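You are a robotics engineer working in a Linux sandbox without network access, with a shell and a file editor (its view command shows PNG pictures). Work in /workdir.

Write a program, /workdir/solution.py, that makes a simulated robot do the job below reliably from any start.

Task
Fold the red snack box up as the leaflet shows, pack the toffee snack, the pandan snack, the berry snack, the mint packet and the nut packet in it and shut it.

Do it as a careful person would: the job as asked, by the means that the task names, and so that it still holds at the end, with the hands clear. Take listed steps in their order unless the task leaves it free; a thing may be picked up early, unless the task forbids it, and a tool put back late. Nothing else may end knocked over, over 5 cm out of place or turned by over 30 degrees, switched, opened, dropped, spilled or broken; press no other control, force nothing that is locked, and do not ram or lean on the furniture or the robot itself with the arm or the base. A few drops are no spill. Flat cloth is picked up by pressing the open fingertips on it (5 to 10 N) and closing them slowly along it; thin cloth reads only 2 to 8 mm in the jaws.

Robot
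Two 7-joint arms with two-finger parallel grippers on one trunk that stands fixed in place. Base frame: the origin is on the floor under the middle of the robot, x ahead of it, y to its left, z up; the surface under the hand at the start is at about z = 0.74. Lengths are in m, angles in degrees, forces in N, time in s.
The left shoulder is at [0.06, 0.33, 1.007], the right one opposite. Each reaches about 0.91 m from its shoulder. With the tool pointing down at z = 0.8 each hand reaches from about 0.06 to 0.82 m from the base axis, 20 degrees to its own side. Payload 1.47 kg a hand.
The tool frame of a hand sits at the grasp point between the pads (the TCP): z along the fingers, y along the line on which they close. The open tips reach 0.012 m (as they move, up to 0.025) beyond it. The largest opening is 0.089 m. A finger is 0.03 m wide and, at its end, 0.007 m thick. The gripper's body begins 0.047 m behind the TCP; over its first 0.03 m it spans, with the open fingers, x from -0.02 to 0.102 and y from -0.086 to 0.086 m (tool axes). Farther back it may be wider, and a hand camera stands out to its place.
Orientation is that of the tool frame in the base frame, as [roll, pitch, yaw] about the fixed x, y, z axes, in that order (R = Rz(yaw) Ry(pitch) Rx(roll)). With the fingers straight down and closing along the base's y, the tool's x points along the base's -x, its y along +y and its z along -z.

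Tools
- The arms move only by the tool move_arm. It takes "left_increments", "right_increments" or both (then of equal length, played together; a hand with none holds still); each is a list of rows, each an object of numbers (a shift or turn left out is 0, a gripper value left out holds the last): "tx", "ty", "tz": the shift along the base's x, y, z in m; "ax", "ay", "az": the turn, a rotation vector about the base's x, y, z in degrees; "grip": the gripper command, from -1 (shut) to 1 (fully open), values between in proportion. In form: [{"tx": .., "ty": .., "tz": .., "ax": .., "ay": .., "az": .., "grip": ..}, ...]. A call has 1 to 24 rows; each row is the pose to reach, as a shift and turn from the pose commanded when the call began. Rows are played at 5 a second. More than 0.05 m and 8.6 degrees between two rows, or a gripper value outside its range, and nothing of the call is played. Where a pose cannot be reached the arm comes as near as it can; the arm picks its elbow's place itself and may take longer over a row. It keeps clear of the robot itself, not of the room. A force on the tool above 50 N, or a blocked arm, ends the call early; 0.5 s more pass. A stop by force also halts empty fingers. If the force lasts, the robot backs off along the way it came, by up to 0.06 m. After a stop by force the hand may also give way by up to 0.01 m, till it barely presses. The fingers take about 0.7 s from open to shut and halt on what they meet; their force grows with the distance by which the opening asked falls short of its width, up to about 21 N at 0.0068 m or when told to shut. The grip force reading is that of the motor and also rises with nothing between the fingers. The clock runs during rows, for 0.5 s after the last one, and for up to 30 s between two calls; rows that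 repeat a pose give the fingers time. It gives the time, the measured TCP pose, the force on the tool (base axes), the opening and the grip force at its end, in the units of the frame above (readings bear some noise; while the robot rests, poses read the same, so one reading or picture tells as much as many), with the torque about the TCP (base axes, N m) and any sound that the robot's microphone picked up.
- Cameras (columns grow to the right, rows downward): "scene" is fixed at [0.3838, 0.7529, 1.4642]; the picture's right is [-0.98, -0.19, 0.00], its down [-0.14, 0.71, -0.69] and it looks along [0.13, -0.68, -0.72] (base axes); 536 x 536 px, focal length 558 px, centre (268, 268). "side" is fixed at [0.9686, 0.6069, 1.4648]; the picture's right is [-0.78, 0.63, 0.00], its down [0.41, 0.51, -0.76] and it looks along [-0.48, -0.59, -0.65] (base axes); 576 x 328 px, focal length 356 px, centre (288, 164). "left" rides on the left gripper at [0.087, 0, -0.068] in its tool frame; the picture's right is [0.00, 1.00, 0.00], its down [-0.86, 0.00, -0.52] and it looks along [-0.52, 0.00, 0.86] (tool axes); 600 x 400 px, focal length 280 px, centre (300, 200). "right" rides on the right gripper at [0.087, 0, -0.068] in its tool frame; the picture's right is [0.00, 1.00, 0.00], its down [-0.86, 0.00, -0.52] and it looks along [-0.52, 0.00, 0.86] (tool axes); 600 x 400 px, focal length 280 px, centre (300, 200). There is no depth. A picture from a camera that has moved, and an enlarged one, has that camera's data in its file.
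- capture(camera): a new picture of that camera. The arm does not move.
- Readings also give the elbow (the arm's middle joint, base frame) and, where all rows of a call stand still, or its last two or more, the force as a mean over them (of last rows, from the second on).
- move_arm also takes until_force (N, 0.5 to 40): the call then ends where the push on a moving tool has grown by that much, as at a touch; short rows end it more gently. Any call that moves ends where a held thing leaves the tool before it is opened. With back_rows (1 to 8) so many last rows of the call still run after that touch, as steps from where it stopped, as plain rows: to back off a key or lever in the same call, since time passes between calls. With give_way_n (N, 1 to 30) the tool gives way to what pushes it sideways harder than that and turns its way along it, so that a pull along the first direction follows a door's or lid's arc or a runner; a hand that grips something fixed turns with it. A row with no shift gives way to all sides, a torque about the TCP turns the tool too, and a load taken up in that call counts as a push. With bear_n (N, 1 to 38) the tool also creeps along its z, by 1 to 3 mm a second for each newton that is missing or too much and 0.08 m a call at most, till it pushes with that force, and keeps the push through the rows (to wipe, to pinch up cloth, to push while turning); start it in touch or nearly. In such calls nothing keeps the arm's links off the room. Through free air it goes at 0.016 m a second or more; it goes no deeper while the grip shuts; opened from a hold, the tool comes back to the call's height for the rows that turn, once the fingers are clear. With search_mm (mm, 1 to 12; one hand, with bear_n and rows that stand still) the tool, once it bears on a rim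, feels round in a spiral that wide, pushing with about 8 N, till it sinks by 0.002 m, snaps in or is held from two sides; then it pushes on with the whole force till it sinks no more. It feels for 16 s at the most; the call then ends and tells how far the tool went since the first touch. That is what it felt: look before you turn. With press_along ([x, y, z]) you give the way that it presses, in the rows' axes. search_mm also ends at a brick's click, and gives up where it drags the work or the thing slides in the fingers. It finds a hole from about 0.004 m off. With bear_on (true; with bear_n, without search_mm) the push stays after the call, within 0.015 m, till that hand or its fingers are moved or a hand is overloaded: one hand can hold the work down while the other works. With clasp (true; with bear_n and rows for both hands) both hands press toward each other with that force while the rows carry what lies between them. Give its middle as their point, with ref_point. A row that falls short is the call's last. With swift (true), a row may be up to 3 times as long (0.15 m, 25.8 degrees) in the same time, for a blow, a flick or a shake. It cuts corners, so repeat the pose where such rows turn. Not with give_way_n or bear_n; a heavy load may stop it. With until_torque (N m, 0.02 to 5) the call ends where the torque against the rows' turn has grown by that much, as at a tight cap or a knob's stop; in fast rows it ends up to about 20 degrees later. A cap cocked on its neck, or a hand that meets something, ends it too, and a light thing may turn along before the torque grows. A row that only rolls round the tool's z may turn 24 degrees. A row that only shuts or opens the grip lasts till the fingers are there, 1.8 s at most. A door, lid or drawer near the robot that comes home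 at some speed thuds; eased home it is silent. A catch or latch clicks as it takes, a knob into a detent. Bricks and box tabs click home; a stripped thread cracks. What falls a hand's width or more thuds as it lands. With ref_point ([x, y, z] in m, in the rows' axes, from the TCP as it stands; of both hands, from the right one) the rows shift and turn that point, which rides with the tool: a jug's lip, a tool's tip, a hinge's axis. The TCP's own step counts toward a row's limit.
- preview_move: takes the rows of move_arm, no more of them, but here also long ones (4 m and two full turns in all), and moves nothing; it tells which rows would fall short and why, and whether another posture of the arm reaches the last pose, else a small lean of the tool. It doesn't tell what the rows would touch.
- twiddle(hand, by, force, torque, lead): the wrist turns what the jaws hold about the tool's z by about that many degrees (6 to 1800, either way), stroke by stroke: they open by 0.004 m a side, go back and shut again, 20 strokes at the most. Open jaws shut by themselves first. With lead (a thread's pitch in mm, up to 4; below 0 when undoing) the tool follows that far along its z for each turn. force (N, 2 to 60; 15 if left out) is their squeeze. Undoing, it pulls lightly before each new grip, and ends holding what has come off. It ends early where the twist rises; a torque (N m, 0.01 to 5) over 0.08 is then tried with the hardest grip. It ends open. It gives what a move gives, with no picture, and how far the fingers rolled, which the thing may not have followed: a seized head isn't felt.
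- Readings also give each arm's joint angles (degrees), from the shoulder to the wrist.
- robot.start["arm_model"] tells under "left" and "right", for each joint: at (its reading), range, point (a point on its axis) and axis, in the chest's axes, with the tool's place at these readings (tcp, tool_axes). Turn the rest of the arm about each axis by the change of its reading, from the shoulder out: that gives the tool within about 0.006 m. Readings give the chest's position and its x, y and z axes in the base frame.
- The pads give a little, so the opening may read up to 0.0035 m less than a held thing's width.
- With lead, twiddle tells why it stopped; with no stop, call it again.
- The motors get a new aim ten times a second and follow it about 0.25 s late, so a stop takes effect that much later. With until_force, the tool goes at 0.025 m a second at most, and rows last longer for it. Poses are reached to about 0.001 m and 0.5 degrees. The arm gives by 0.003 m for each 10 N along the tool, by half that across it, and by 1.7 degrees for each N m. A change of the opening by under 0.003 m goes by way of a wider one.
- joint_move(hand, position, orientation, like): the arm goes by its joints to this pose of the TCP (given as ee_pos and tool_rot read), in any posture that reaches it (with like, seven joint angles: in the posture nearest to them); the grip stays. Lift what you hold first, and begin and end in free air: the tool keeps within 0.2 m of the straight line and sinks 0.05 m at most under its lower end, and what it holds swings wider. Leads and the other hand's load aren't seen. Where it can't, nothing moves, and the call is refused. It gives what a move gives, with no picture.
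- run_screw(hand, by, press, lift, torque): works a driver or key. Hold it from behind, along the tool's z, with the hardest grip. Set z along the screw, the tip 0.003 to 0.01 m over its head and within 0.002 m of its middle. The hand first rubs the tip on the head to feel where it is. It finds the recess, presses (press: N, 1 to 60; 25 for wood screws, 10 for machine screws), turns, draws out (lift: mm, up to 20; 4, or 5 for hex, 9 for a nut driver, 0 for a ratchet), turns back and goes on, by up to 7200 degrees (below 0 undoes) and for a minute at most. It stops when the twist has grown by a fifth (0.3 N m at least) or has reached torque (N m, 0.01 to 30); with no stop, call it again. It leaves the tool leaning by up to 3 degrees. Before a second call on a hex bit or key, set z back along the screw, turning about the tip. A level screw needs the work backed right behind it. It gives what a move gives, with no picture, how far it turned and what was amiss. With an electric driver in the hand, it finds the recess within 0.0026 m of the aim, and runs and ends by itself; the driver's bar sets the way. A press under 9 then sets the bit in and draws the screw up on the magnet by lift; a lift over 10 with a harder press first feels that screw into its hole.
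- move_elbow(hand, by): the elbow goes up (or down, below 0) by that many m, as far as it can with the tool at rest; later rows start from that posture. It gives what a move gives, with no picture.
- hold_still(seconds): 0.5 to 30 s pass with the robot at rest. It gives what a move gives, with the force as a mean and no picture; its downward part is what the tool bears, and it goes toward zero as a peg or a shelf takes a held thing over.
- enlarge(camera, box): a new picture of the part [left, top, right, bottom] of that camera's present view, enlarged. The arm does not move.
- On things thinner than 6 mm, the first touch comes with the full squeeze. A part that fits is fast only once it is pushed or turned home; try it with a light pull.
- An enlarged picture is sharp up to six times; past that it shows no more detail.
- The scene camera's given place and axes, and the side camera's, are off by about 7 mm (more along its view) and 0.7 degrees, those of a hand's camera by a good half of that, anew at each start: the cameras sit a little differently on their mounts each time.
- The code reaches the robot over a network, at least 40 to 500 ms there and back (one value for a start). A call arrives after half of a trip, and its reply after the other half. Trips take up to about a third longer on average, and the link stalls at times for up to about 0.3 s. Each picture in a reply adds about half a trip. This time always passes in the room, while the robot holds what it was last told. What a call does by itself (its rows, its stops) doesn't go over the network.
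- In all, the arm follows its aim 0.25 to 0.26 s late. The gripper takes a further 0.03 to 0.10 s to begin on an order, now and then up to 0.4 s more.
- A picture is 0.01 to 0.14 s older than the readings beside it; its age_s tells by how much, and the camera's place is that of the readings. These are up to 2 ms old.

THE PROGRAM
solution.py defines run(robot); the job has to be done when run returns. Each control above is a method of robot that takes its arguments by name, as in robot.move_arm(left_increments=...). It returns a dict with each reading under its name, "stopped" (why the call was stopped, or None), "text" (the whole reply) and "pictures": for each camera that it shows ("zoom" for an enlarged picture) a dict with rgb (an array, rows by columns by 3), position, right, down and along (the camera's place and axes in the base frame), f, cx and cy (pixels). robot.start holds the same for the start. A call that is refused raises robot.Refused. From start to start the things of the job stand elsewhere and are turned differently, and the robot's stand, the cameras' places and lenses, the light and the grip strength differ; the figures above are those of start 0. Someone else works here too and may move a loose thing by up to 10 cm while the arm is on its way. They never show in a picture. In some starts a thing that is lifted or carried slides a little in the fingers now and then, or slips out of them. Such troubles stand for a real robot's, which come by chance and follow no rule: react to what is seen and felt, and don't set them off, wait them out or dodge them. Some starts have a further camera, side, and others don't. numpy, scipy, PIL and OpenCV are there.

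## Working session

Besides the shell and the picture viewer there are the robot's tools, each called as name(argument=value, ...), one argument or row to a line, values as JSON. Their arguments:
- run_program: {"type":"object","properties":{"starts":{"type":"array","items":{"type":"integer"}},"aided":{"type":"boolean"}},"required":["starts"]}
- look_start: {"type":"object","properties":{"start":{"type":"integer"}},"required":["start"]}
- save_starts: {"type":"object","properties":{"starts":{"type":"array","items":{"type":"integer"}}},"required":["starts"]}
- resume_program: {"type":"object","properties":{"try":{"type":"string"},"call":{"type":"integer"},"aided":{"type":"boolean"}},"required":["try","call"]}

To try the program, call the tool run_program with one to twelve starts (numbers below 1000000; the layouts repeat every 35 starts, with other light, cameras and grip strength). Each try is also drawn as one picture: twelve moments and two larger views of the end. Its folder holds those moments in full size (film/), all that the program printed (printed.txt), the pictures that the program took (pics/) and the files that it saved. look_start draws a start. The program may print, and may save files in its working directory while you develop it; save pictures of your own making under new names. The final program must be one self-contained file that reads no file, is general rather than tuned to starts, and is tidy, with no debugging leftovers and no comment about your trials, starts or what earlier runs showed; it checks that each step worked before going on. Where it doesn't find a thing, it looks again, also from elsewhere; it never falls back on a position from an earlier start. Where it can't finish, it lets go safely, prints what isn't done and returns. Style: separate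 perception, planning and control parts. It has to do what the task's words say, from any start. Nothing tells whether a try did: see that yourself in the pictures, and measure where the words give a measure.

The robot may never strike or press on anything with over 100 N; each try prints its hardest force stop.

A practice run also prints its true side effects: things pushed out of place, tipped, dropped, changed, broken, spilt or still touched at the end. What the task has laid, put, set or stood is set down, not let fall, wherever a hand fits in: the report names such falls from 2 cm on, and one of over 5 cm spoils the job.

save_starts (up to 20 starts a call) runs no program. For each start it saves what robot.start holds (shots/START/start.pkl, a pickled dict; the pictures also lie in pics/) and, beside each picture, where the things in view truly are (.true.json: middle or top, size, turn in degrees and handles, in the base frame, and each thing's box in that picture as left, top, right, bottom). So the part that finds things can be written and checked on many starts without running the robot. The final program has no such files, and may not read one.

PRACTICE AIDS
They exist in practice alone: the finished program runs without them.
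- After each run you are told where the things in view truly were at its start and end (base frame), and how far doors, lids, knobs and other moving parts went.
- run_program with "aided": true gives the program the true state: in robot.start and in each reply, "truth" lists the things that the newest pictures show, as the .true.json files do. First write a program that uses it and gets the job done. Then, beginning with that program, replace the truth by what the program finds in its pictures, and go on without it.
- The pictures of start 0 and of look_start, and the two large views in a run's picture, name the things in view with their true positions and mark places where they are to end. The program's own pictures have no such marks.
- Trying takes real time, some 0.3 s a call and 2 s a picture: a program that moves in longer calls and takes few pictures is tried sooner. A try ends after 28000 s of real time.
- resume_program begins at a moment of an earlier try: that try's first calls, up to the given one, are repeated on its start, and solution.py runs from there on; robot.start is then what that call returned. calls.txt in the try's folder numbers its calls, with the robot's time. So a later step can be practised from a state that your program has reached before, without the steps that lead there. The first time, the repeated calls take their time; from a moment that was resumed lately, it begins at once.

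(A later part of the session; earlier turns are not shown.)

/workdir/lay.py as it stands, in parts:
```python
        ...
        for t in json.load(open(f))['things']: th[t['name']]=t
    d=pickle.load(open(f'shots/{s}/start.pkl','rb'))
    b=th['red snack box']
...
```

View /workdir/pics/sheet0.jpg

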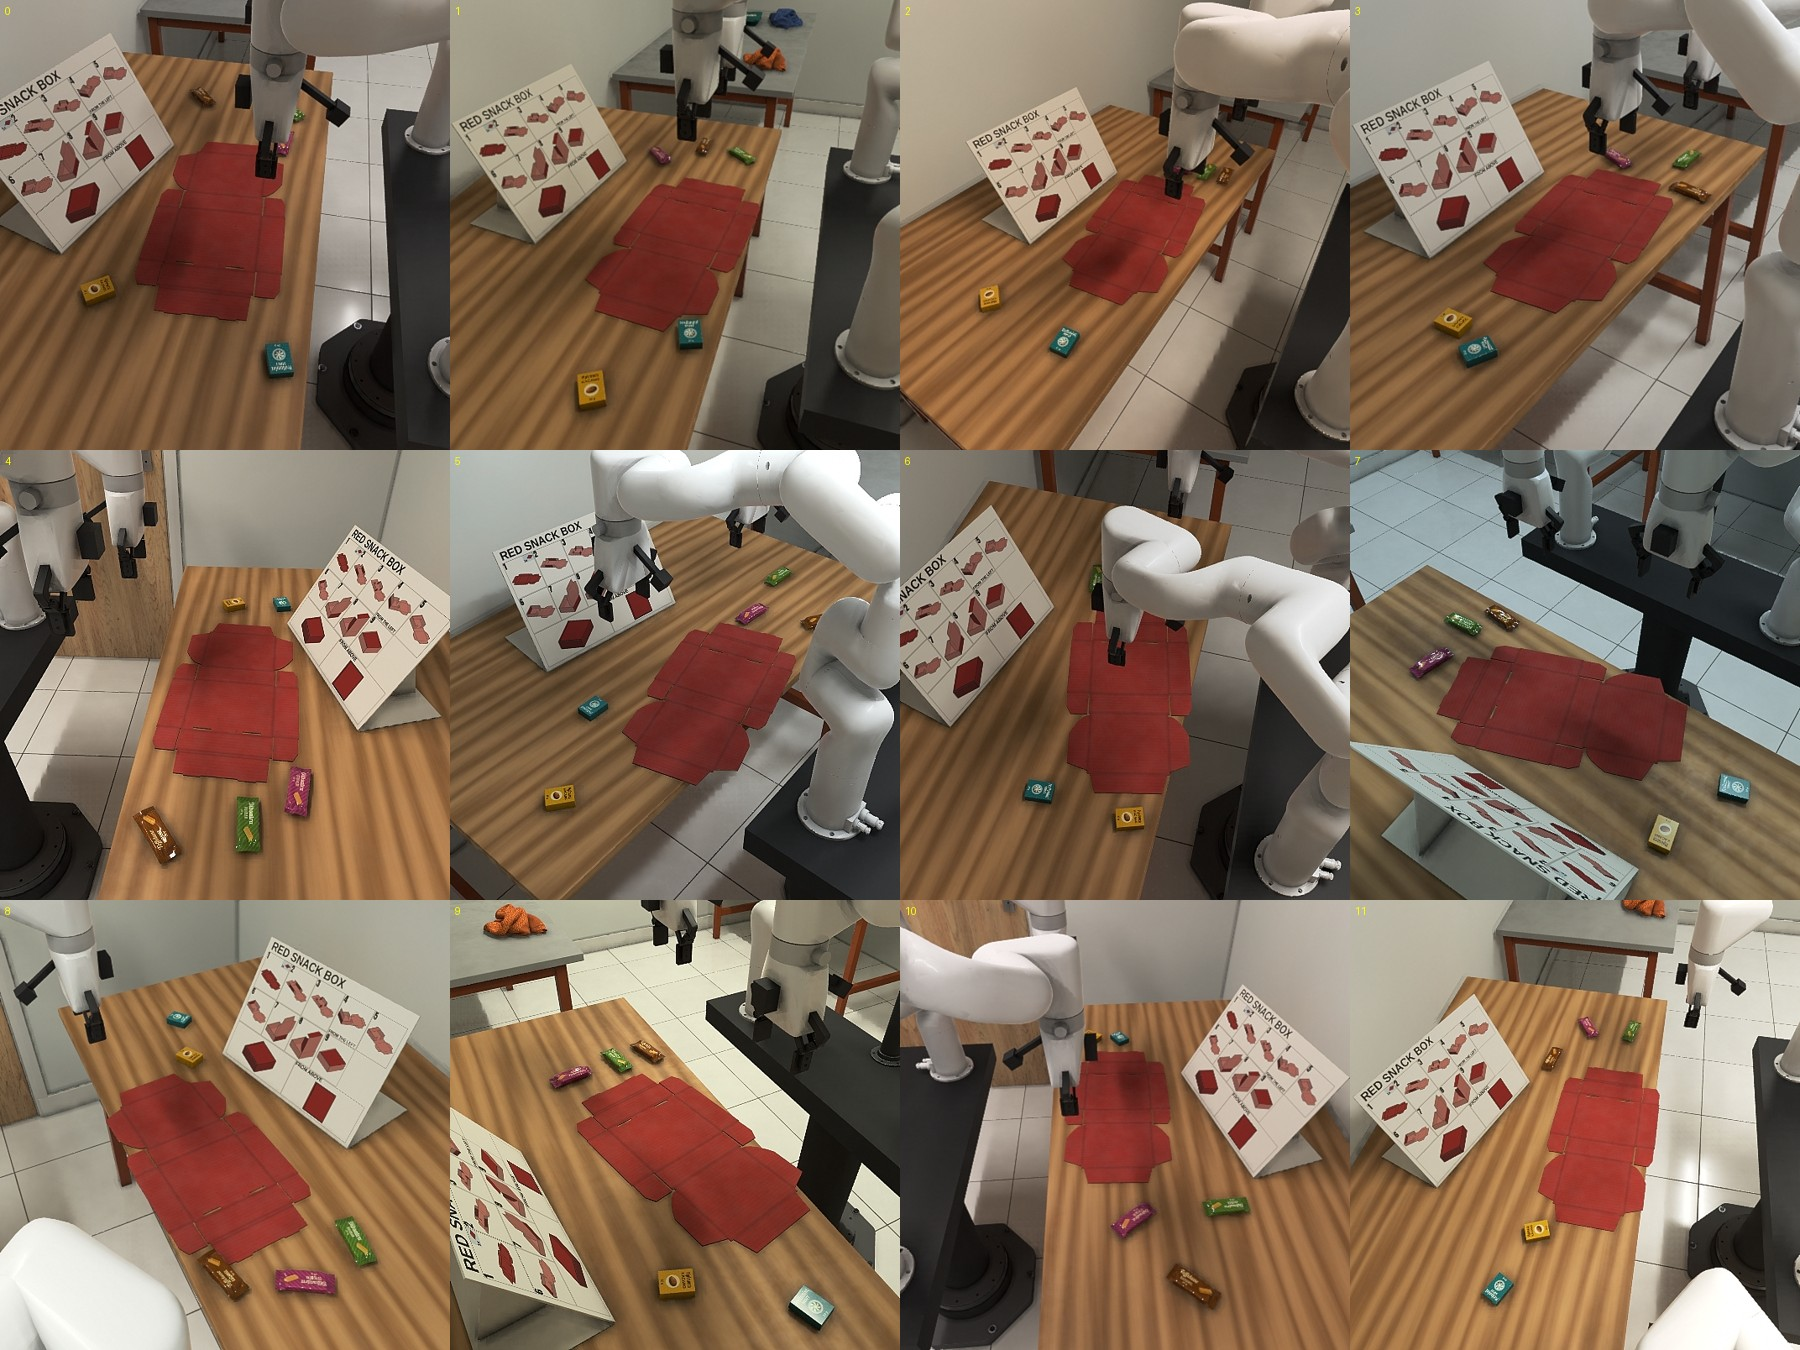

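View /workdir/pics/sheet1.jpg

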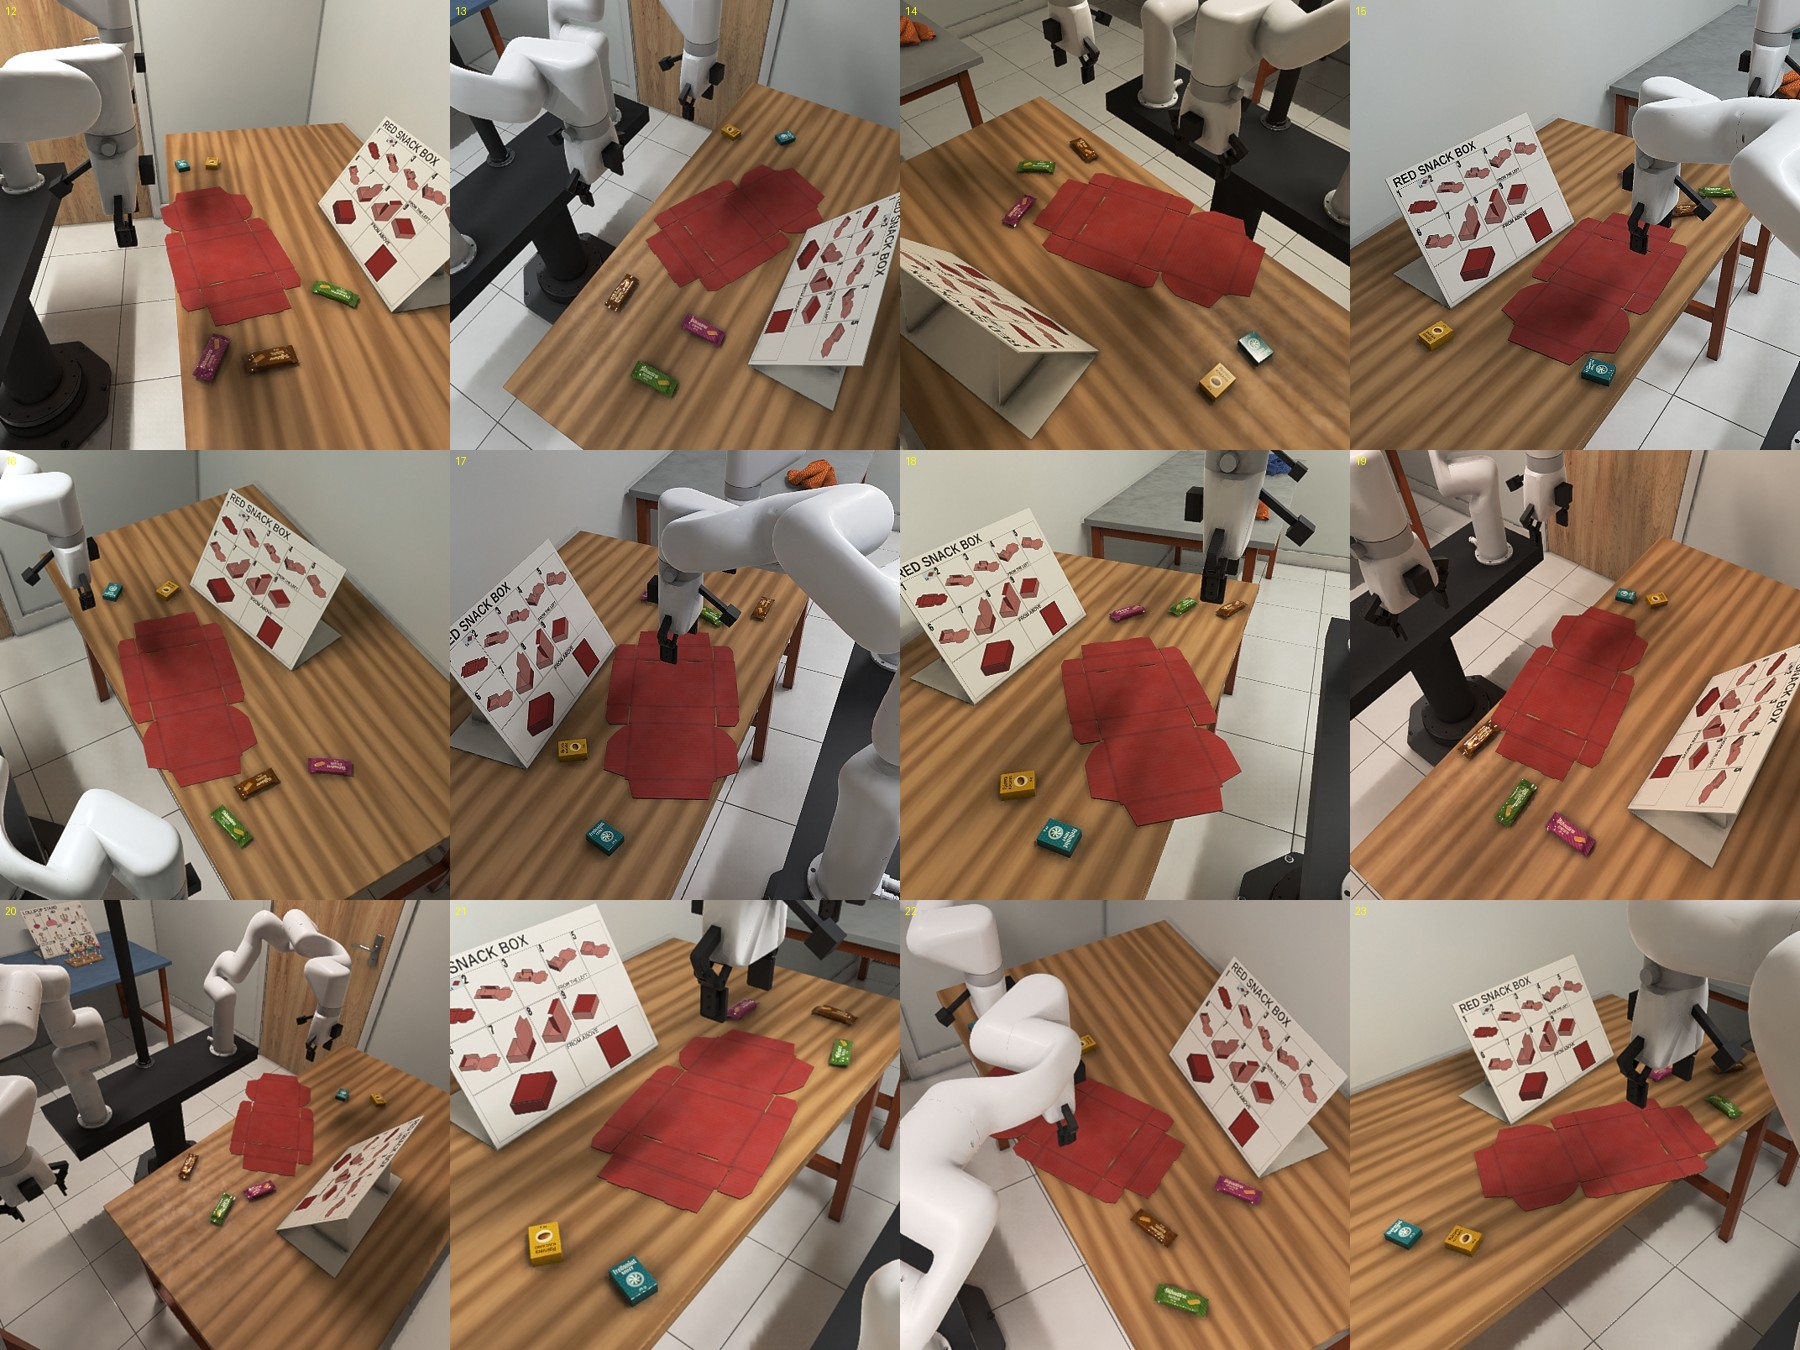

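```bash
cd /workdir; cat > solution.py <<'E'
import numpy as np
from PIL import Image
def run(robot):
    print([a for a in dir(robot) if not a.startswith('_')])
    for t in robot.start.get('truth',[]): print(t)
    for i,b in enumerate([(0,50,140,190),(80,40,220,180),(0,120,140,260),(80,120,220,260),(0,50,240,290)]):
        r=robot.enlarge(camera='scene',box=list(b))
        print(r.keys(), r['text'], r['pictures']['zoom']['rgb'].shape)
E
```

```text
(no output)
```

run_program(
  starts=[18],
  aided=true,
)

```text
start 18: the program ran to its end; ended at 2 s after 5 calls; force stops 0; side effects: none; picture: runs/003_start18/film.png
truly, at the start (base frame, m): red snack box middle [0.543, 0.016, 0.741], turned 34.0 degrees; toffee snack middle [0.417, -0.401, 0.749], turned -115.0 degrees; red snack box inside top [0.543, 0.017, 0.743], turned 34.0 degrees; pandan snack middle [0.542, -0.365, 0.749], turned 70.0 degrees; berry snack middle [0.671, -0.277, 0.749], turned -126.0 degrees; mint packet middle [0.515, 0.397, 0.749], turned 89.0 degrees; nut packet middle [0.626, 0.336, 0.75], turned -59.0 degrees; red snack box left lid wing middle [0.334, 0.134, 0.741], turned to 0.0 degrees (shut 90.0, open 0.0); red snack box left back ear middle [0.385, 0.039, 0.741], turned to 0.0 degrees (shut 90.0, open 0.0); red snack box lid middle [0.425, 0.191, 0.741], turned to -0.0 degrees (shut 90.0, open 0.0); red snack box left front ear middle [0.506, -0.139, 0.741], turned to -0.0 degrees (shut 90.0, open 0.0); red snack box back wall middle [0.483, 0.106, 0.741], turned to -0.0 degrees (shut 90.0, open 0.0); red snack box lid flap middle [0.37, 0.273, 0.741], turned to 0.0 degrees (shut 90.0, open 0.0); red snack box left side middle [0.445,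 -0.05, 0.741], turned to 0.0 degrees (shut 90.0, open 0.0); red snack box right lid wing middle [0.513, 0.254, 0.741], turned to 0.0 degrees (shut 90.0, open 0.0); red snack box right back ear middle [0.581, 0.171, 0.741], turned to 0.0 degrees (shut 90.0, open 0.0)
truly, at the end (base frame, m): red snack box middle [0.543, 0.016, 0.741], turned 34.0 degrees; toffee snack middle [0.417, -0.401, 0.749], turned -115.0 degrees; red snack box inside top [0.543, 0.017, 0.743], turned 34.0 degrees; pandan snack middle [0.542, -0.365, 0.749], turned 70.0 degrees; berry snack middle [0.671, -0.277, 0.749], turned -126.0 degrees; mint packet middle [0.515, 0.397, 0.749], turned 89.0 degrees; nut packet middle [0.626, 0.336, 0.75], turned -59.0 degrees; red snack box left lid wing middle [0.334, 0.134, 0.741], turned to 0.0 degrees (shut 90.0, open 0.0); red snack box left back ear middle [0.385, 0.039, 0.741], turned to 0.0 degrees (shut 90.0, open 0.0); red snack box lid middle [0.425, 0.191, 0.741], turned to -0.0 degrees (shut 90.0, open 0.0); red snack box left front ear middle [0.506, -0.139, 0.741], turned to -0.0 degrees (shut 90.0, open 0.0); red snack box back wall middle [0.483, 0.106, 0.741], turned to -0.0 degrees (shut 90.0, open 0.0); red snack box lid flap middle [0.37, 0.273, 0.741], turned to 0.0 degrees (shut 90.0, open 0.0); red snack box left side middle [0.445, -0.05, 0.741], turned to 0.0 degrees (shut 90.0, open 0.0); red snack box right lid wing middle [0.513, 0.254, 0.741], turned to 0.0 degrees (shut 90.0, open 0.0); red snack box right back ear middle [0.581, 0.171, 0.741], turned to 0.0 degrees (shut 90.0, open 0.0)
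truly, parts that move: red snack box left lid wing turns from 90 (shut) to 0 (open) degrees: 0 at the start, 0 to 0 on the way, 0 at the end; red snack box left back ear turns from 90 (shut) to 0 (open) degrees: 0 at the start, 0 to 0 on the way, 0 at the end; red snack box lid turns from 90 (shut) to 0 (open) degrees: -0 at the start, -0 to -0 on the way, -0 at the end; red snack box left front ear turns from 90 (shut) to 0 (open) degrees: -0 at the start, -0 to -0 on the way, -0 at the end; red snack box back wall turns from 90 (shut) to 0 (open) degrees: -0 at the start, -0 to -0 on the way, -0 at the end; red snack box lid flap turns from 90 (shut) to 0 (open) degrees: 0 at the start, 0 to 0 on the way, 0 at the end; red snack box left side turns from 90 (shut) to 0 (open) degrees: 0 at the start, 0 to 0 on the way, 0 at the end; red snack box right lid wing turns from 90 (shut) to 0 (open) degrees: 0 at the start, 0 to 0 on the way, 0 at the end
t_open': [90.0, 0.0]}
{'name': 'red snack box left back ear', 'centre': [0.385, 0.039, 0.741], 'handles': [[0.382, 0.064, 0.741]], 'moves': 'turns', 'axis': [0.83, 0.56, 0.0], 'pivot': [0.401, 0.014, 0.741], 'now': 0.0, 'shut_open': [90.0, 0.0]}
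{'name': 'red snack box lid', 'centre': [0.425, 0.191, 0.741], 'moves': 'turns', 'axis': [0.83, 0.56, 0.0], 'pivot': [0.468, 0.128, 0.741], 'now': -0.0, 'shut_open': [90.0, 0.0]}
{'name': 'red snack box left front ear', 'centre': [0.506, -0.139, 0.741], 'handles': [[0.527, -0.152, 0.741]], 'moves': 'turns', 'axis': [-0.83, -0.56, 0.0], 'pivot': [0.489, -0.115, 0.741], 'now': -0.0, 'shut_open': [90.0, 0.0]}
{'name': 'red snack box back wall', 'centre': [0.483, 0.106, 0.741], 'moves': 'turns', 'axis': [0.83, 0.56, 0.0], 'pivot': [0.498, 0.084, 0.741], 'now': -0.0, 'shut_open': [90.0, 0.0]}
{'name': 'red snack box lid flap', 'centre': [0.37, 0.273, 0.741], 'handles': [[0.362, 0.285, 0.741]], 'moves': 'turns', 'axis': [0.83, 0.56, 0.0], 'pivot': [0.383, 0.254, 0.741], 'now': 0.0, 'shut_open': [90.0, 0.0]}
{'name': 'red snack box left side', 'centre': [0.445, -0.05, 0.741], 'moves': 'turns', 'axis': [-0.56, 0.83, 0.0], 'pivot': [0.468, -0.035, 0.741], 'now': 0.0, 'shut_open': [90.0, 0.0]}
{'name': 'red snack box right lid wing', 'centre': [0.513, 0.254, 0.741], 'handles': [[0.519, 0.274, 0.741]], 'moves': 'turns', 'axis': [0.56, -0.83, 0.0], 'pivot': [0.497, 0.24, 0.741], 'now': 0.0, 'shut_open': [90.0, 0.0]}
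{'name': 'red snack box right back ear', 'centre': [0.581, 0.171, 0.741], 'handles': [[0.565, 0.188, 0.741]], 'moves': 'turns', 'axis': [0.83, 0.56, 0.0], 'pivot': [0.598, 0.147, 0.741], 'now': 0.0, 'shut_open': [90.0, 0.0]}
dict_keys(['stopped', 'text', '3.83 times; it has an f, cx and cy of its own', 'truth', 'pictures']) 3.83 times; it has an f, cx and cy of its own (536, 536, 3)
dict_keys(['stopped', 'text', '3.83 times; it has an f, cx and cy of its own', 'truth', 'pictures']) 3.83 times; it has an f, cx and cy of its own (536, 536, 3)
dict_keys(['stopped', 'text', '3.83 times; it has an f, cx and cy of its own', 'truth', 'pictures']) 3.83 times; it has an f, cx and cy of its own (536, 536, 3)
dict_keys(['stopped', 'text', '3.83 times; it has an f, cx and cy of its own', 'truth', 'pictures']) 3.83 times; it has an f, cx and cy of its own (536, 536, 3)
dict_keys(['stopped', 'text', '2.23 times; it has an f, cx and cy of its own', 'truth', 'pictures']) 2.23 times; it has an f, cx and cy of its own (536, 536, 3)
```

```bash
cd /workdir; ls -R runs/003_start18; head -c 600 runs/003_start18/printed.txt; cat runs/003_start18/calls.txt; python3 -c "
from PIL import Image
import glob
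fs=sorted(glob.glob('runs/003_start18/pics/*zoom*.png'))
im=Image.new('RGB',(536*3,536*2))
for i,f in enumerate(fs): im.paste(Image.open(f),((i%3)*536,(i//3)*536))
im.save('pics/a.jpg',quality=92)
"
```

```text
runs/003_start18:
calls.txt
film
film.png
pics
printed.txt
solution.py

runs/003_start18/film:
00_0s.png
01_0s.png
02_0s.png
03_0s.png
04_0s.png
05_0s.png
06_2s.png
07_2s.png
08_2s.png
09_2s.png
10_2s.png
11_2s.png

runs/003_start18/pics:
000_left.json
000_left.png
000_right.json
000_right.png
000_scene.json
000_scene.png
000_side.json
000_side.png
001_zoom.json
001_zoom.png
002_zoom.json
002_zoom.png
003_zoom.json
003_zoom.png
004_zoom.json
004_zoom.png
005_zoom.json
005_zoom.png
['Refused', 'start']
{'name': 'red snack box', 'centre': [0.543, 0.016, 0.741], 'size': [0.183, 0.163, 0.003], 'yaw': 34.0, 'tilt': 0, 'foot_top_z': [0.74, 0.743]}
{'name': 'toffee snack', 'centre': [0.417, -0.401, 0.749], 'size': [0.1, 0.038, 0.018], 'yaw': -115.0, 'tilt': 0, 'foot_top_z': [0.74, 0.758]}
{'name': 'red snack box inside', 'top': [0.543, 0.017, 0.743], 'size': [0.156, 0.126], 'yaw': 34.0}
{'name': 'pandan snack', 'centre': [0.542, -0.365, 0.749], 'size': [0.1, 0.038, 0.018], 'yaw': 70.0, 'tilt': 0, 'foot_top_z': [0.74, 0.758]}
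{'name': 'berry snack', 'centre': [0.671, -0.277, 0.1 0.1 s enlarge
2 0.5 s enlarge
3 0.8 s enlarge
4 1.1 s enlarge
5 1.5 s enlarge
```

View /workdir/pics/a.jpg

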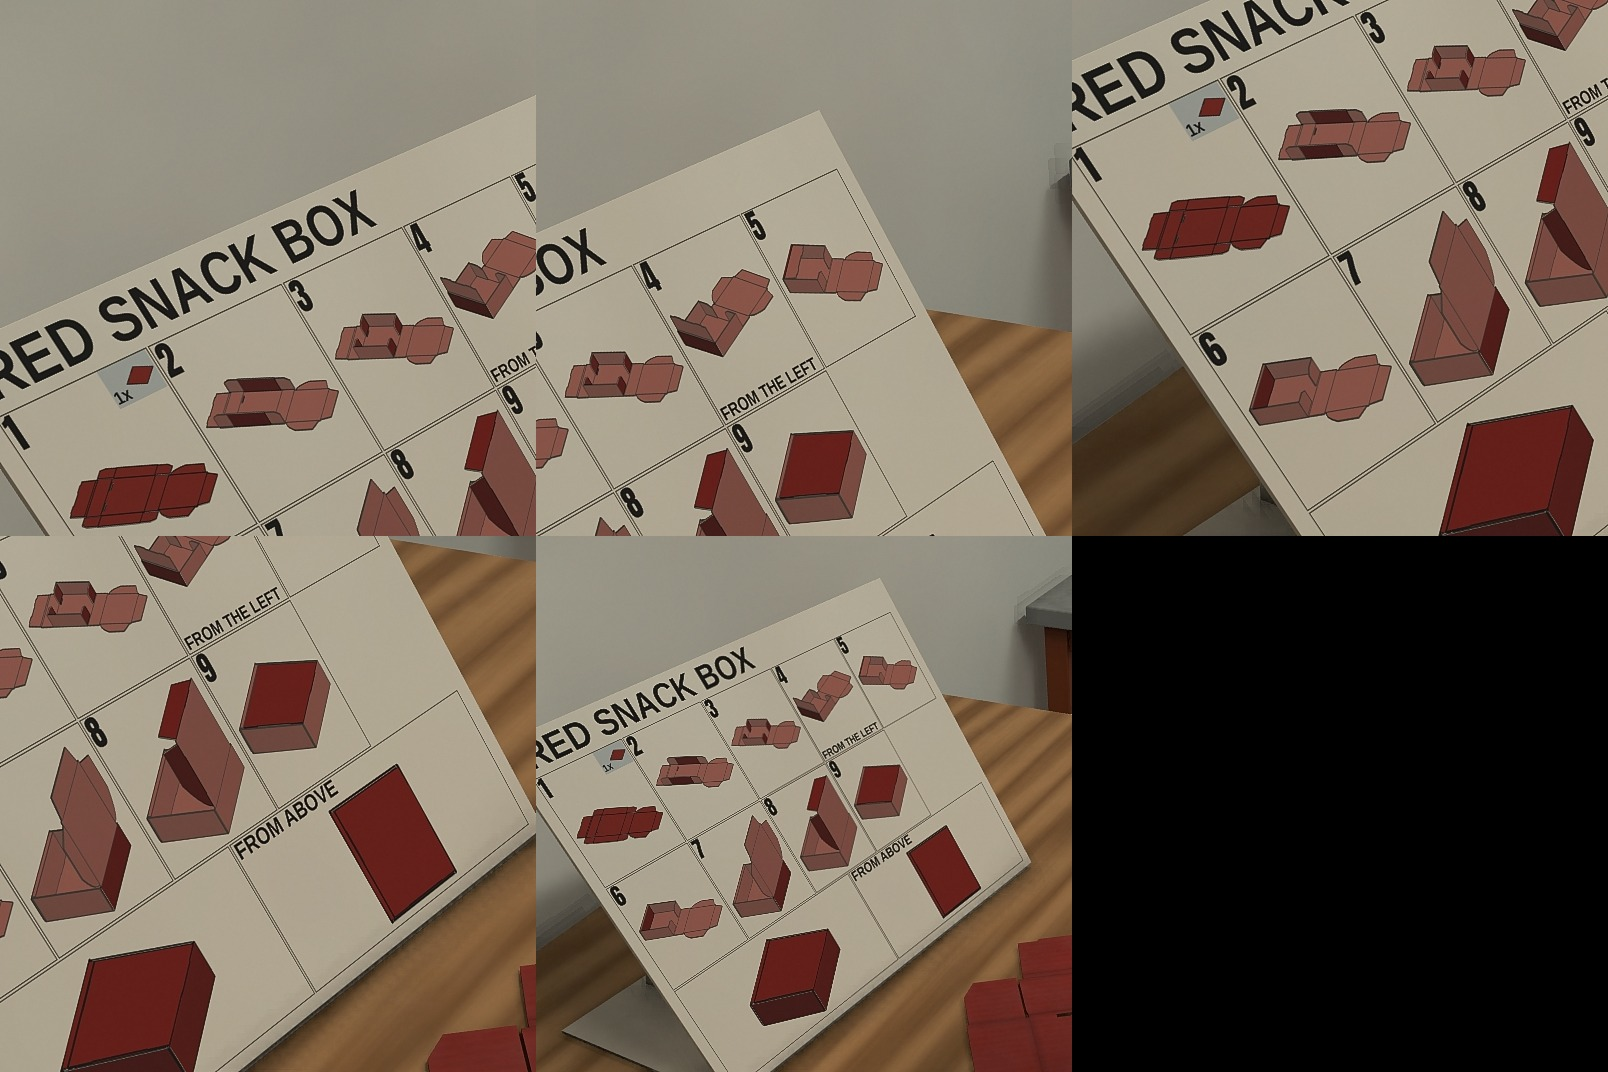

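```bash
cd /workdir; cat > lib.py <<'E'
import numpy as np, math
from scipy.spatial.transform import Rotation as Rot
A=np.array
def rpy(v): return Rot.from_euler('xyz',v,degrees=True).as_matrix()
def rv(v): return Rot.from_rotvec(v,degrees=True).as_matrix()
def unit(v): v=A(v,float); return v/np.linalg.norm(v)
def frame(z,x=None,y=None):
    z=unit(z)
    if x is not None:
        x=A(x,float); x=unit(x-z*(x@z)); y=np.cross(z,x)
    else:
        y=A(y,float); y=unit(y-z*(y@z)); x=np.cross(y,z)
    return np.column_stack([x,y,z])
DOWN=frame([0,0,-1],x=[-1,0,0])
class Bot:
    def __init__(s,robot):
        s.r=robot; s.last=robot.start; s.cmd={}; s.truth={}; s.take(robot.start)
        for h in('left','right'): s.sync(h)
    def take(s,r):
        if 'left_ee_pos' in r: s.last=r
        for t in r.get('truth',[]) or []: s.truth[t['name'].replace('red snack box ','')]=t
        return r
    def sync(s,h): s.cmd[h]=(A(s.last[h+'_ee_pos']),rpy(s.last[h+'_tool_rot']))
    def pose(s,h): return A(s.last[h+'_ee_pos']),rpy(s.last[h+'_tool_rot'])
    def force(s,h): return A(s.last[h+'_wrist_force'])
    def play(s,paths,step=0.04,turn=7.5,**kw):
        """paths: hand -> list of (pos,R,grip) of equal length; played in sync"""
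        hs=list(paths); n=len(paths[hs[0]]); rows={h:[] for h in hs}
        prev={h:s.cmd[h] for h in hs}
        for i in range(n):
            k=1
            for h in hs:
                p,R,g=paths[h][i]; p0,R0=prev[h]
                k=max(k,math.ceil(np.linalg.norm(p-p0)/step),math.ceil(np.degrees(Rot.from_matrix(R@R0.T).magnitude())/turn))
            for h in hs:
                p,R,g=paths[h][i]; p0,R0=prev[h]; w=Rot.from_matrix(R@R0.T).as_rotvec()
                for j in range(1,k+1): rows[h].append((p0+(p-p0)*j/k,Rot.from_rotvec(w*j/k).as_matrix()@R0,g))
                prev[h]=(p,R)
        N=len(rows[hs[0]])
        for a in range(0,N,24):
            args={}
            for h in hs:
                p0,R0=s.cmd[h]; L=[]
                for p,R,g in rows[h][a:a+24]:
                    d=p-p0; w=Rot.from_matrix(R@R0.T).as_rotvec(degrees=True)
                    row=dict(zip(('tx','ty','tz','ax','ay','az'),map(float,[*d,*w])))
                    if g is not None: row['grip']=float(g)
                    L.append(row)
                args[h+'_increments']=L
            r=s.take(s.r.move_arm(**args,**kw))
            for h in hs:
                s.cmd[h]=rows[h][min(a+24,N)-1][:2]
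                if r['stopped'] or np.linalg.norm(s.pose(h)[0]-s.cmd[h][0])>0.01:
                    print('  !',h,'stopped',r['stopped'],'off',np.round(s.pose(h)[0]-s.cmd[h][0],4)); s.sync(h)
            if r['stopped']: break
        return r
    def go(s,h,p,R=None,g=None,**kw):
        return s.play({h:[(A(p,float),s.cmd[h][1] if R is None else R,g)]},**kw)
def gw(w): return w/0.089*2-1
def project(pic,P):
    d=np.atleast_2d(P)-pic['position']; z=d@pic['along']
    return np.column_stack([pic['cx']+pic['f']*(d@pic['right'])/z,pic['cy']+pic['f']*(d@pic['down'])/z])
def zoom(b,cam,P,half):
    pic=b.r.start['pictures'].get(cam) if not hasattr(b,'cams') else b.cams[cam]
    u,v=project(pic,P)[0]; H,W=pic['rgb'].shape[:2]
    hw=half*W/H
    u=min(max(u,hw),W-hw); v=min(max(v,half),H-half)
    return b.take(b.r.enlarge(camera=cam,box=[int(u-hw),int(v-half),int(u+hw),int(v+half)]))
E
cat > solution.py <<'E'
import sys; sys.path.insert(0,'/workdir')
from lib import *
def run(robot):
    b=Bot(robot)
    c=A(b.truth['red snack box']['centre']); R=rv([0,0,b.truth['red snack box']['yaw']])
    print(c)
    b.go('right',[0.4,-0.4,1.0])
    # camera straight down over the blank
    Rc=R@frame([0.516,0,-0.857],x=[-1,0,0])
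    Rc=R@frame([-0.516,0,-0.857],x=[-1,0,0])
    for y,hh in ((0.07,0.33),(-0.1,0.2),(0.07,0.2),(0.23,0.2)):
        cam=c+R@A([0,y,hh])
        r=b.go('left',cam-Rc@A([0.087,0,-0.068]),Rc,1)
        print(r['text'], r['pictures'].keys())
        r=robot.capture(camera='left'); print(r['pictures']['left']['along'])
        robot.enlarge(camera='left',box=[150,0,450,200])
        robot.enlarge(camera='left',box=[150,150,450,350])
    for t in b.truth.values(): print(t)
E
```

```text
(no output)
```

run_program(
  starts=[11],
  aided=true,
)

```text
start 11: the program ran to its end; ended at 13 s after 17 calls; force stops 0; side effects: none; picture: runs/004_start11/film.png
truly, at the start (base frame, m): red snack box middle [0.6, -0.017, 0.741], turned 0.0 degrees; toffee snack middle [0.804, -0.218, 0.749], turned -97.0 degrees; red snack box inside top [0.6, -0.015, 0.743], turned 0.0 degrees; pandan snack middle [0.576, -0.397, 0.749], turned 79.0 degrees; berry snack middle [0.72, -0.388, 0.749], turned 123.0 degrees; mint packet middle [0.752, 0.499, 0.749], turned -25.0 degrees; nut packet middle [0.703, 0.354, 0.75], turned -66.0 degrees; red snack box left front ear middle [0.483, -0.125, 0.741], turned to -0.0 degrees (shut 90.0, open 0.0); red snack box inner wall middle [0.602, -0.184, 0.741], turned to -0.0 degrees (shut 90.0, open 0.0); red snack box left side middle [0.482, -0.018, 0.741], turned to -0.0 degrees (shut 90.0, open 0.0); red snack box wall top middle [0.601, -0.155, 0.741], turned to -0.0 degrees (shut 90.0, open 0.0); red snack box front wall middle [0.601, -0.125, 0.741], turned to -0.0 degrees (shut 90.0, open 0.0); red snack box left back ear middle [0.481, 0.09, 0.741], turned to 0.0 degrees (shut 90.0, open 0.0); red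 snack box right front ear middle [0.719, -0.123, 0.741], turned to -0.0 degrees (shut 90.0, open 0.0); red snack box back wall middle [0.599, 0.092, 0.741], turned to -0.0 degrees (shut 90.0, open 0.0); red snack box right side middle [0.718, -0.016, 0.741], turned to 0.0 degrees (shut 90.0, open 0.0)
truly, at the end (base frame, m): red snack box middle [0.6, -0.017, 0.741], turned 0.0 degrees; toffee snack middle [0.804, -0.218, 0.749], turned -97.0 degrees; red snack box inside top [0.6, -0.015, 0.743], turned 0.0 degrees; pandan snack middle [0.576, -0.397, 0.749], turned 79.0 degrees; berry snack middle [0.72, -0.388, 0.749], turned 123.0 degrees; mint packet middle [0.752, 0.499, 0.749], turned -25.0 degrees; nut packet middle [0.703, 0.354, 0.75], turned -66.0 degrees; red snack box lid middle [0.598, 0.195, 0.741], turned to 0.0 degrees (shut 90.0, open 0.0); red snack box right lid wing middle [0.706, 0.199, 0.741], turned to 0.0 degrees (shut 90.0, open 0.0); red snack box lid flap middle [0.598, 0.293, 0.741], turned to 0.0 degrees (shut 90.0, open 0.0); red snack box back wall middle [0.599, 0.092, 0.741], turned to -0.0 degrees (shut 90.0, open 0.0); red snack box left lid wing middle [0.491, 0.197, 0.741], turned to 0.0 degrees (shut 90.0, open 0.0); red snack box right back ear middle [0.717, 0.092, 0.741], turned to 0.0 degrees (shut 90.0, open 0.0); red snack box left back ear middle [0.481, 0.09, 0.741], turned to 0.0 degrees (shut 90.0, open 0.0); red snack box right side middle [0.718, -0.016, 0.741], turned to 0.0 degrees (shut 90.0, open 0.0); red snack box left side middle [0.482, -0.018, 0.741], turned to -0.0 degrees (shut 90.0, open 0.0)
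truly, parts that move: red snack box left front ear turns from 90 (shut) to 0 (open) degrees: -0 at the start, -0 to -0 on the way, -0 at the end; red snack box inner wall turns from 90 (shut) to 0 (open) degrees: -0 at the start, -0 to -0 on the way, -0 at the end; red snack box left side turns from 90 (shut) to 0 (open) degrees: -0 at the start, -0 to -0 on the way, -0 at the end; red snack box wall top turns from 90 (shut) to 0 (open) degrees: -0 at the start, -0 to -0 on the way, -0 at the end; red snack box front wall turns from 90 (shut) to 0 (open) degrees: -0 at the start, -0 to -0 on the way, -0 at the end; red snack box left back ear turns from 90 (shut) to 0 (open) degrees: 0 at the start, 0 to 0 on the way, 0 at the end; red snack box right front ear turns from 90 (shut) to 0 (open) degrees: -0 at the start, -0 to -0 on the way, -0 at the end; red snack box back wall turns from 90 (shut) to 0 (open) degrees: -0 at the start, -0 to -0 on the way, -0 at the end
0.741], 'now': -0.0, 'shut_open': [90.0, 0.0]}
{'name': 'red snack box left side', 'centre': [0.482, -0.018, 0.741], 'moves': 'turns', 'axis': [-0.01, 1.0, 0.0], 'pivot': [0.509, -0.018, 0.741], 'now': -0.0, 'shut_open': [90.0, 0.0]}
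{'name': 'red snack box wall top', 'centre': [0.601, -0.155, 0.741], 'moves': 'turns', 'axis': [-1.0, -0.01, 0.0], 'pivot': [0.601, -0.151, 0.741], 'now': -0.0, 'shut_open': [90.0, 0.0]}
{'name': 'red snack box front wall', 'centre': [0.601, -0.125, 0.741], 'moves': 'turns', 'axis': [-1.0, -0.01, 0.0], 'pivot': [0.601, -0.098, 0.741], 'now': -0.0, 'shut_open': [90.0, 0.0]}
{'name': 'red snack box left back ear', 'centre': [0.481, 0.09, 0.741], 'handles': [[0.492, 0.113, 0.741]], 'moves': 'turns', 'axis': [1.0, 0.01, 0.0], 'pivot': [0.481, 0.06, 0.741], 'now': 0.0, 'shut_open': [90.0, 0.0]}
{'name': 'red snack box right front ear', 'centre': [0.719, -0.123, 0.741], 'handles': [[0.715, -0.146, 0.741]], 'moves': 'turns', 'axis': [-1.0, -0.01, 0.0], 'pivot': [0.72, -0.094, 0.741], 'now': -0.0, 'shut_open': [90.0, 0.0]}
{'name': 'red snack box back wall', 'centre': [0.599, 0.092, 0.741], 'moves': 'turns', 'axis': [1.0, 0.01, 0.0], 'pivot': [0.599, 0.065, 0.741], 'now': -0.0, 'shut_open': [90.0, 0.0]}
{'name': 'red snack box right side', 'centre': [0.718, -0.016, 0.741], 'moves': 'turns', 'axis': [0.01, -1.0, 0.0], 'pivot': [0.692, -0.016, 0.741], 'now': 0.0, 'shut_open': [90.0, 0.0]}
{'name': 'red snack box lid', 'centre': [0.598, 0.195, 0.741], 'moves': 'turns', 'axis': [1.0, 0.01, 0.0], 'pivot': [0.599, 0.118, 0.741], 'now': 0.0, 'shut_open': [90.0, 0.0]}
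{'name': 'red snack box right lid wing', 'centre': [0.706, 0.199, 0.741], 'handles': [[0.722, 0.211, 0.741]], 'moves': 'turns', 'axis': [0.01, -1.0, 0.0], 'pivot': [0.685, 0.195, 0.741], 'now': 0.0, 'shut_open': [90.0, 0.0]}
{'name': 'red snack box left lid wing', 'centre': [0.491, 0.197, 0.741], 'handles': [[0.474, 0.209, 0.741]], 'moves': 'turns', 'axis': [-0.01, 1.0, 0.0], 'pivot': [0.511, 0.194, 0.741], 'now': 0.0, 'shut_open': [90.0, 0.0]}
{'name': 'red snack box lid flap', 'centre': [0.598, 0.293, 0.741], 'handles': [[0.597, 0.308, 0.741]], 'moves': 'turns', 'axis': [1.0, 0.01, 0.0], 'pivot': [0.598, 0.271, 0.741], 'now': 0.0, 'shut_open': [90.0, 0.0]}
{'name': 'red snack box right back ear', 'centre': [0.717, 0.092, 0.741], 'handles': [[0.713, 0.114, 0.741]], 'moves': 'turns', 'axis': [1.0, 0.01, 0.0], 'pivot': [0.718, 0.062, 0.741], 'now': 0.0, 'shut_open': [90.0, 0.0]}
```

```bash
cd /workdir; ls runs/004_start11/pics | grep png | tr '\n' ' '; head -30 runs/004_start11/printed.txt | cut -c1-200; cat > sheet.py <<'E'
import sys,glob
from PIL import Image,ImageDraw
# sheet.py cols scale files...
cols=int(sys.argv[1]); sc=float(sys.argv[2]); fs=sys.argv[3:]
ims=[Image.open(f).convert('RGB') for f in fs]
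ims=[i.resize((int(i.width*sc),int(i.height*sc)),Image.LANCZOS) for i in ims]
w=max(i.width for i in ims); h=max(i.height for i in ims)
im=Image.new('RGB',(w*cols,h*((len(ims)+cols-1)//cols)))
for k,(i,f) in enumerate(zip(ims,fs)):
    ImageDraw.Draw(i).text((3,3),f.split('/')[-1][:-4],fill='yellow'); im.paste(i,((k%cols)*w,(k//cols)*h))
im.save('/workdir/pics/a.jpg',quality=90); print(im.size)
E
```

```text
000_left.png 000_right.png 000_scene.png 000_side.png 004_left.png 005_zoom.png 006_zoom.png 008_left.png 009_zoom.png 010_zoom.png 012_left.png 013_zoom.png 014_zoom.png 017_left.png 018_zoom.png 019_zoom.png [ 0.6   -0.017  0.741]
  ! left stopped None off [-0.0348  0.1115  0.0017]
t: 6.5
left_ee_pos: [0.6047, 0.1645, 0.9696]
left_tool_rot: [179.7, -25.2, 180.0]
left_wrist_force: [0.4, -0.9, 0.8]
left_moment: [0.04, -0.02, 0.06]
left_grip_width: 0.0887
left_grasp_force: 0.1
left_joint angles: [35.2, 70.2, -93.0, 36.5, 77.8, 132.7, 175.4]
left_elbow: [0.3147, 0.2127, 1.109]
left hand out of reach, approached as far as the arm can: row 14 (row 14: joint 7 at its end (1 is at the shoulder); short by 0.005 m and 0.0 degrees)
right_ee_pos: [0.4029, -0.3981, 1.0034]
right_tool_rot: [-180.0, 0.0, 180.0]
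right_wrist_force: [0.0, 0.3, 0.3]
right_moment: [-0.01, -0.01, 0.01]
right_grip_width: 0.0889
right_grasp_force: 0.1
right_joint angles: [60.6, -49.4, -53.0, 132.0, -37.5, 84.5, -156.1]
right_elbow: [-0.0017, -0.5274, 1.2192]
left joints allow a turn about the tool's z of: [350.0, 0.0]
chest position: [0.0001, 0.0001, 1.0072]
chest axes: [[1.0, -0.0002, 0.0], [0.0002, 1.0, 0.0], [0.0, 0.0, 1.0]] dict_keys([])
[ 0.1038  0.0036 -0.9946]
  ! left stopped None off [-0.0356  0.2768  0.1293]
t: 8.3
left_ee_pos: [0.6039, 0.1598, 0.9672]
left_tool_rot: [179.8, -25.2, -179.9]
left_wrist_force: [-0.2, -1.1, 0.7]
left_moment: [0.02, 0.02, 0.06]
```

```bash
cd /workdir/runs/004_start11/pics; python3 /workdir/sheet.py 3 1 004_left.png 005_zoom.png 006_zoom.png 012_left.png 013_zoom.png 014_zoom.png 017_left.png 018_zoom.png 019_zoom.png
```

```text
(1800, 1200)
```

View /workdir/pics/a.jpg

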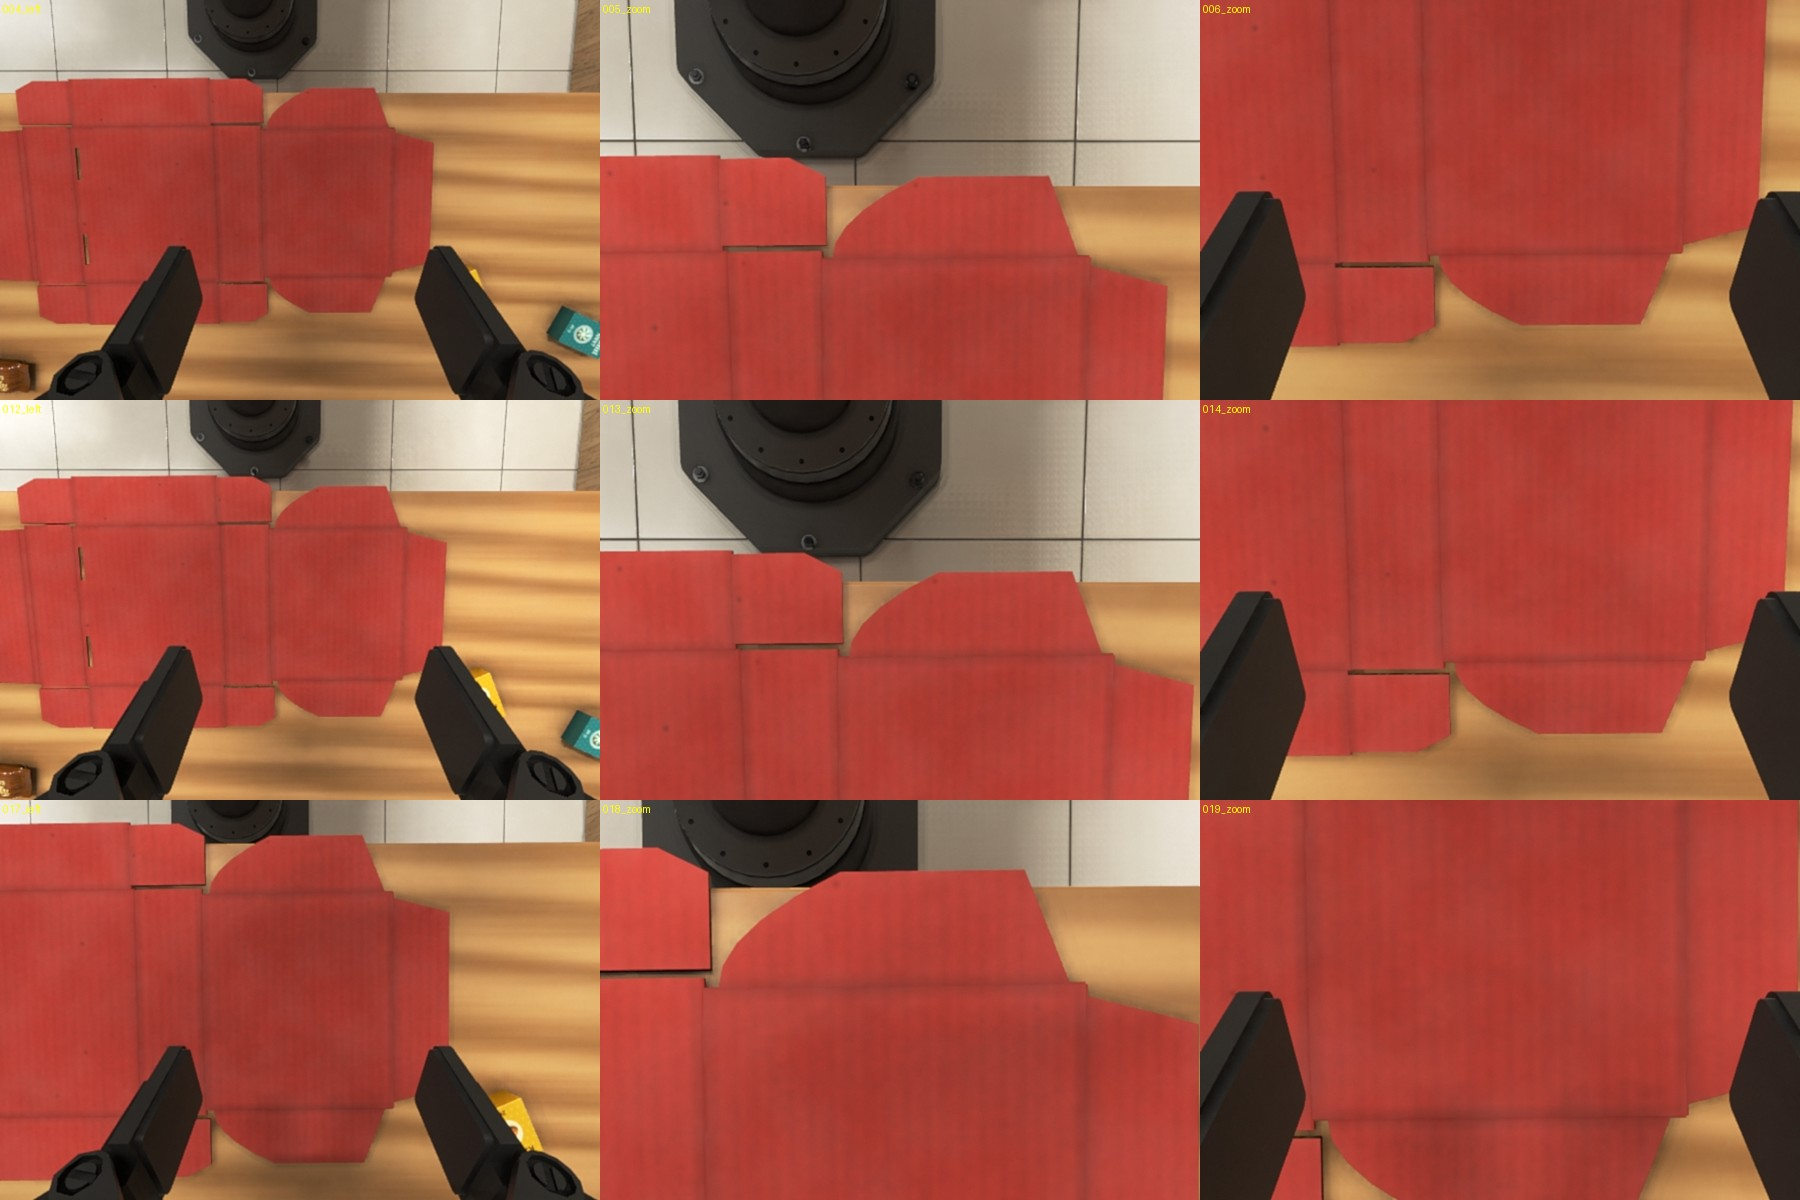

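```bash
cd /workdir; cat > ortho.py <<'E'
import json,pickle,numpy as np,cv2
from lib import *
from PIL import Image
def load(f):
    d=json.load(open(f[:-4]+'.json')); d={k:A(v) if isinstance(v,list) else v for k,v in d.items()}
    d['rgb']=A(Image.open(f).convert('RGB')); return d
def ortho(pic,c,yaw,xr,yr,res,z=0.7415):
    xs=np.arange(xr[0],xr[1],res); ys=np.arange(yr[0],yr[1],res)
    X,Y=np.meshgrid(xs,ys,indexing='ij')   # rows: x, cols: y
    R=rv([0,0,yaw]); P=np.stack([X,Y,0*X],-1).reshape(-1,3)@R.T+A([c[0],c[1],z])
    uv=project(pic,P).reshape(*X.shape,2).astype(np.float32)-0.5
    return cv2.remap(pic['rgb'],uv[...,0],uv[...,1],cv2.INTER_LINEAR)
def truth(s):
    import glob
    th={}
    for f in glob.glob(f'/workdir/shots/{s}/pics/*.true.json'):
        for t in json.load(open(f))['things']: th[t['name'].replace('red snack box ','')]=t
    return th
if __name__=='__main__':
    im=np.zeros((7*250,5*350,3),np.uint8)
    for s in range(35):
        d=pickle.load(open(f'shots/{s}/start.pkl','rb')); b=truth(s)['red snack box']
        o=ortho(d['pictures']['scene'],[0,0],0,(0.2,1.2),(-0.7,0.7),0.004)[:250,:350].copy()
        for x in range(0,250,25): o[x,::10]=255
        cv2.putText(o,str(s),(5,20),0,0.7,(255,255,0),2)
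        im[(s//5)*250:(s//5+1)*250,(s%5)*350:(s%5+1)*350]=o
    Image.fromarray(im).save('pics/a.jpg',quality=88)
E
python3 ortho.py; python3 -c "import mujoco" ; python3 -c "import numba"; python3 -c "import matplotlib"; which gcc g++ cc
```

```text
Traceback (most recent call last):
  File "<string>", line 1, in <module>
    import numba
ModuleNotFoundError: No module named 'numba'
Traceback (most recent call last):
  File "<string>", line 1, in <module>
    import matplotlib
ModuleNotFoundError: No module named 'matplotlib'
which: no gcc in (/usr/local/sbin:/usr/local/bin:/usr/sbin:/usr/bin:/sbin:/bin)
which: no g++ in (/usr/local/sbin:/usr/local/bin:/usr/sbin:/usr/bin:/sbin:/bin)
which: no cc in (/usr/local/sbin:/usr/local/bin:/usr/sbin:/usr/bin:/sbin:/bin)
```

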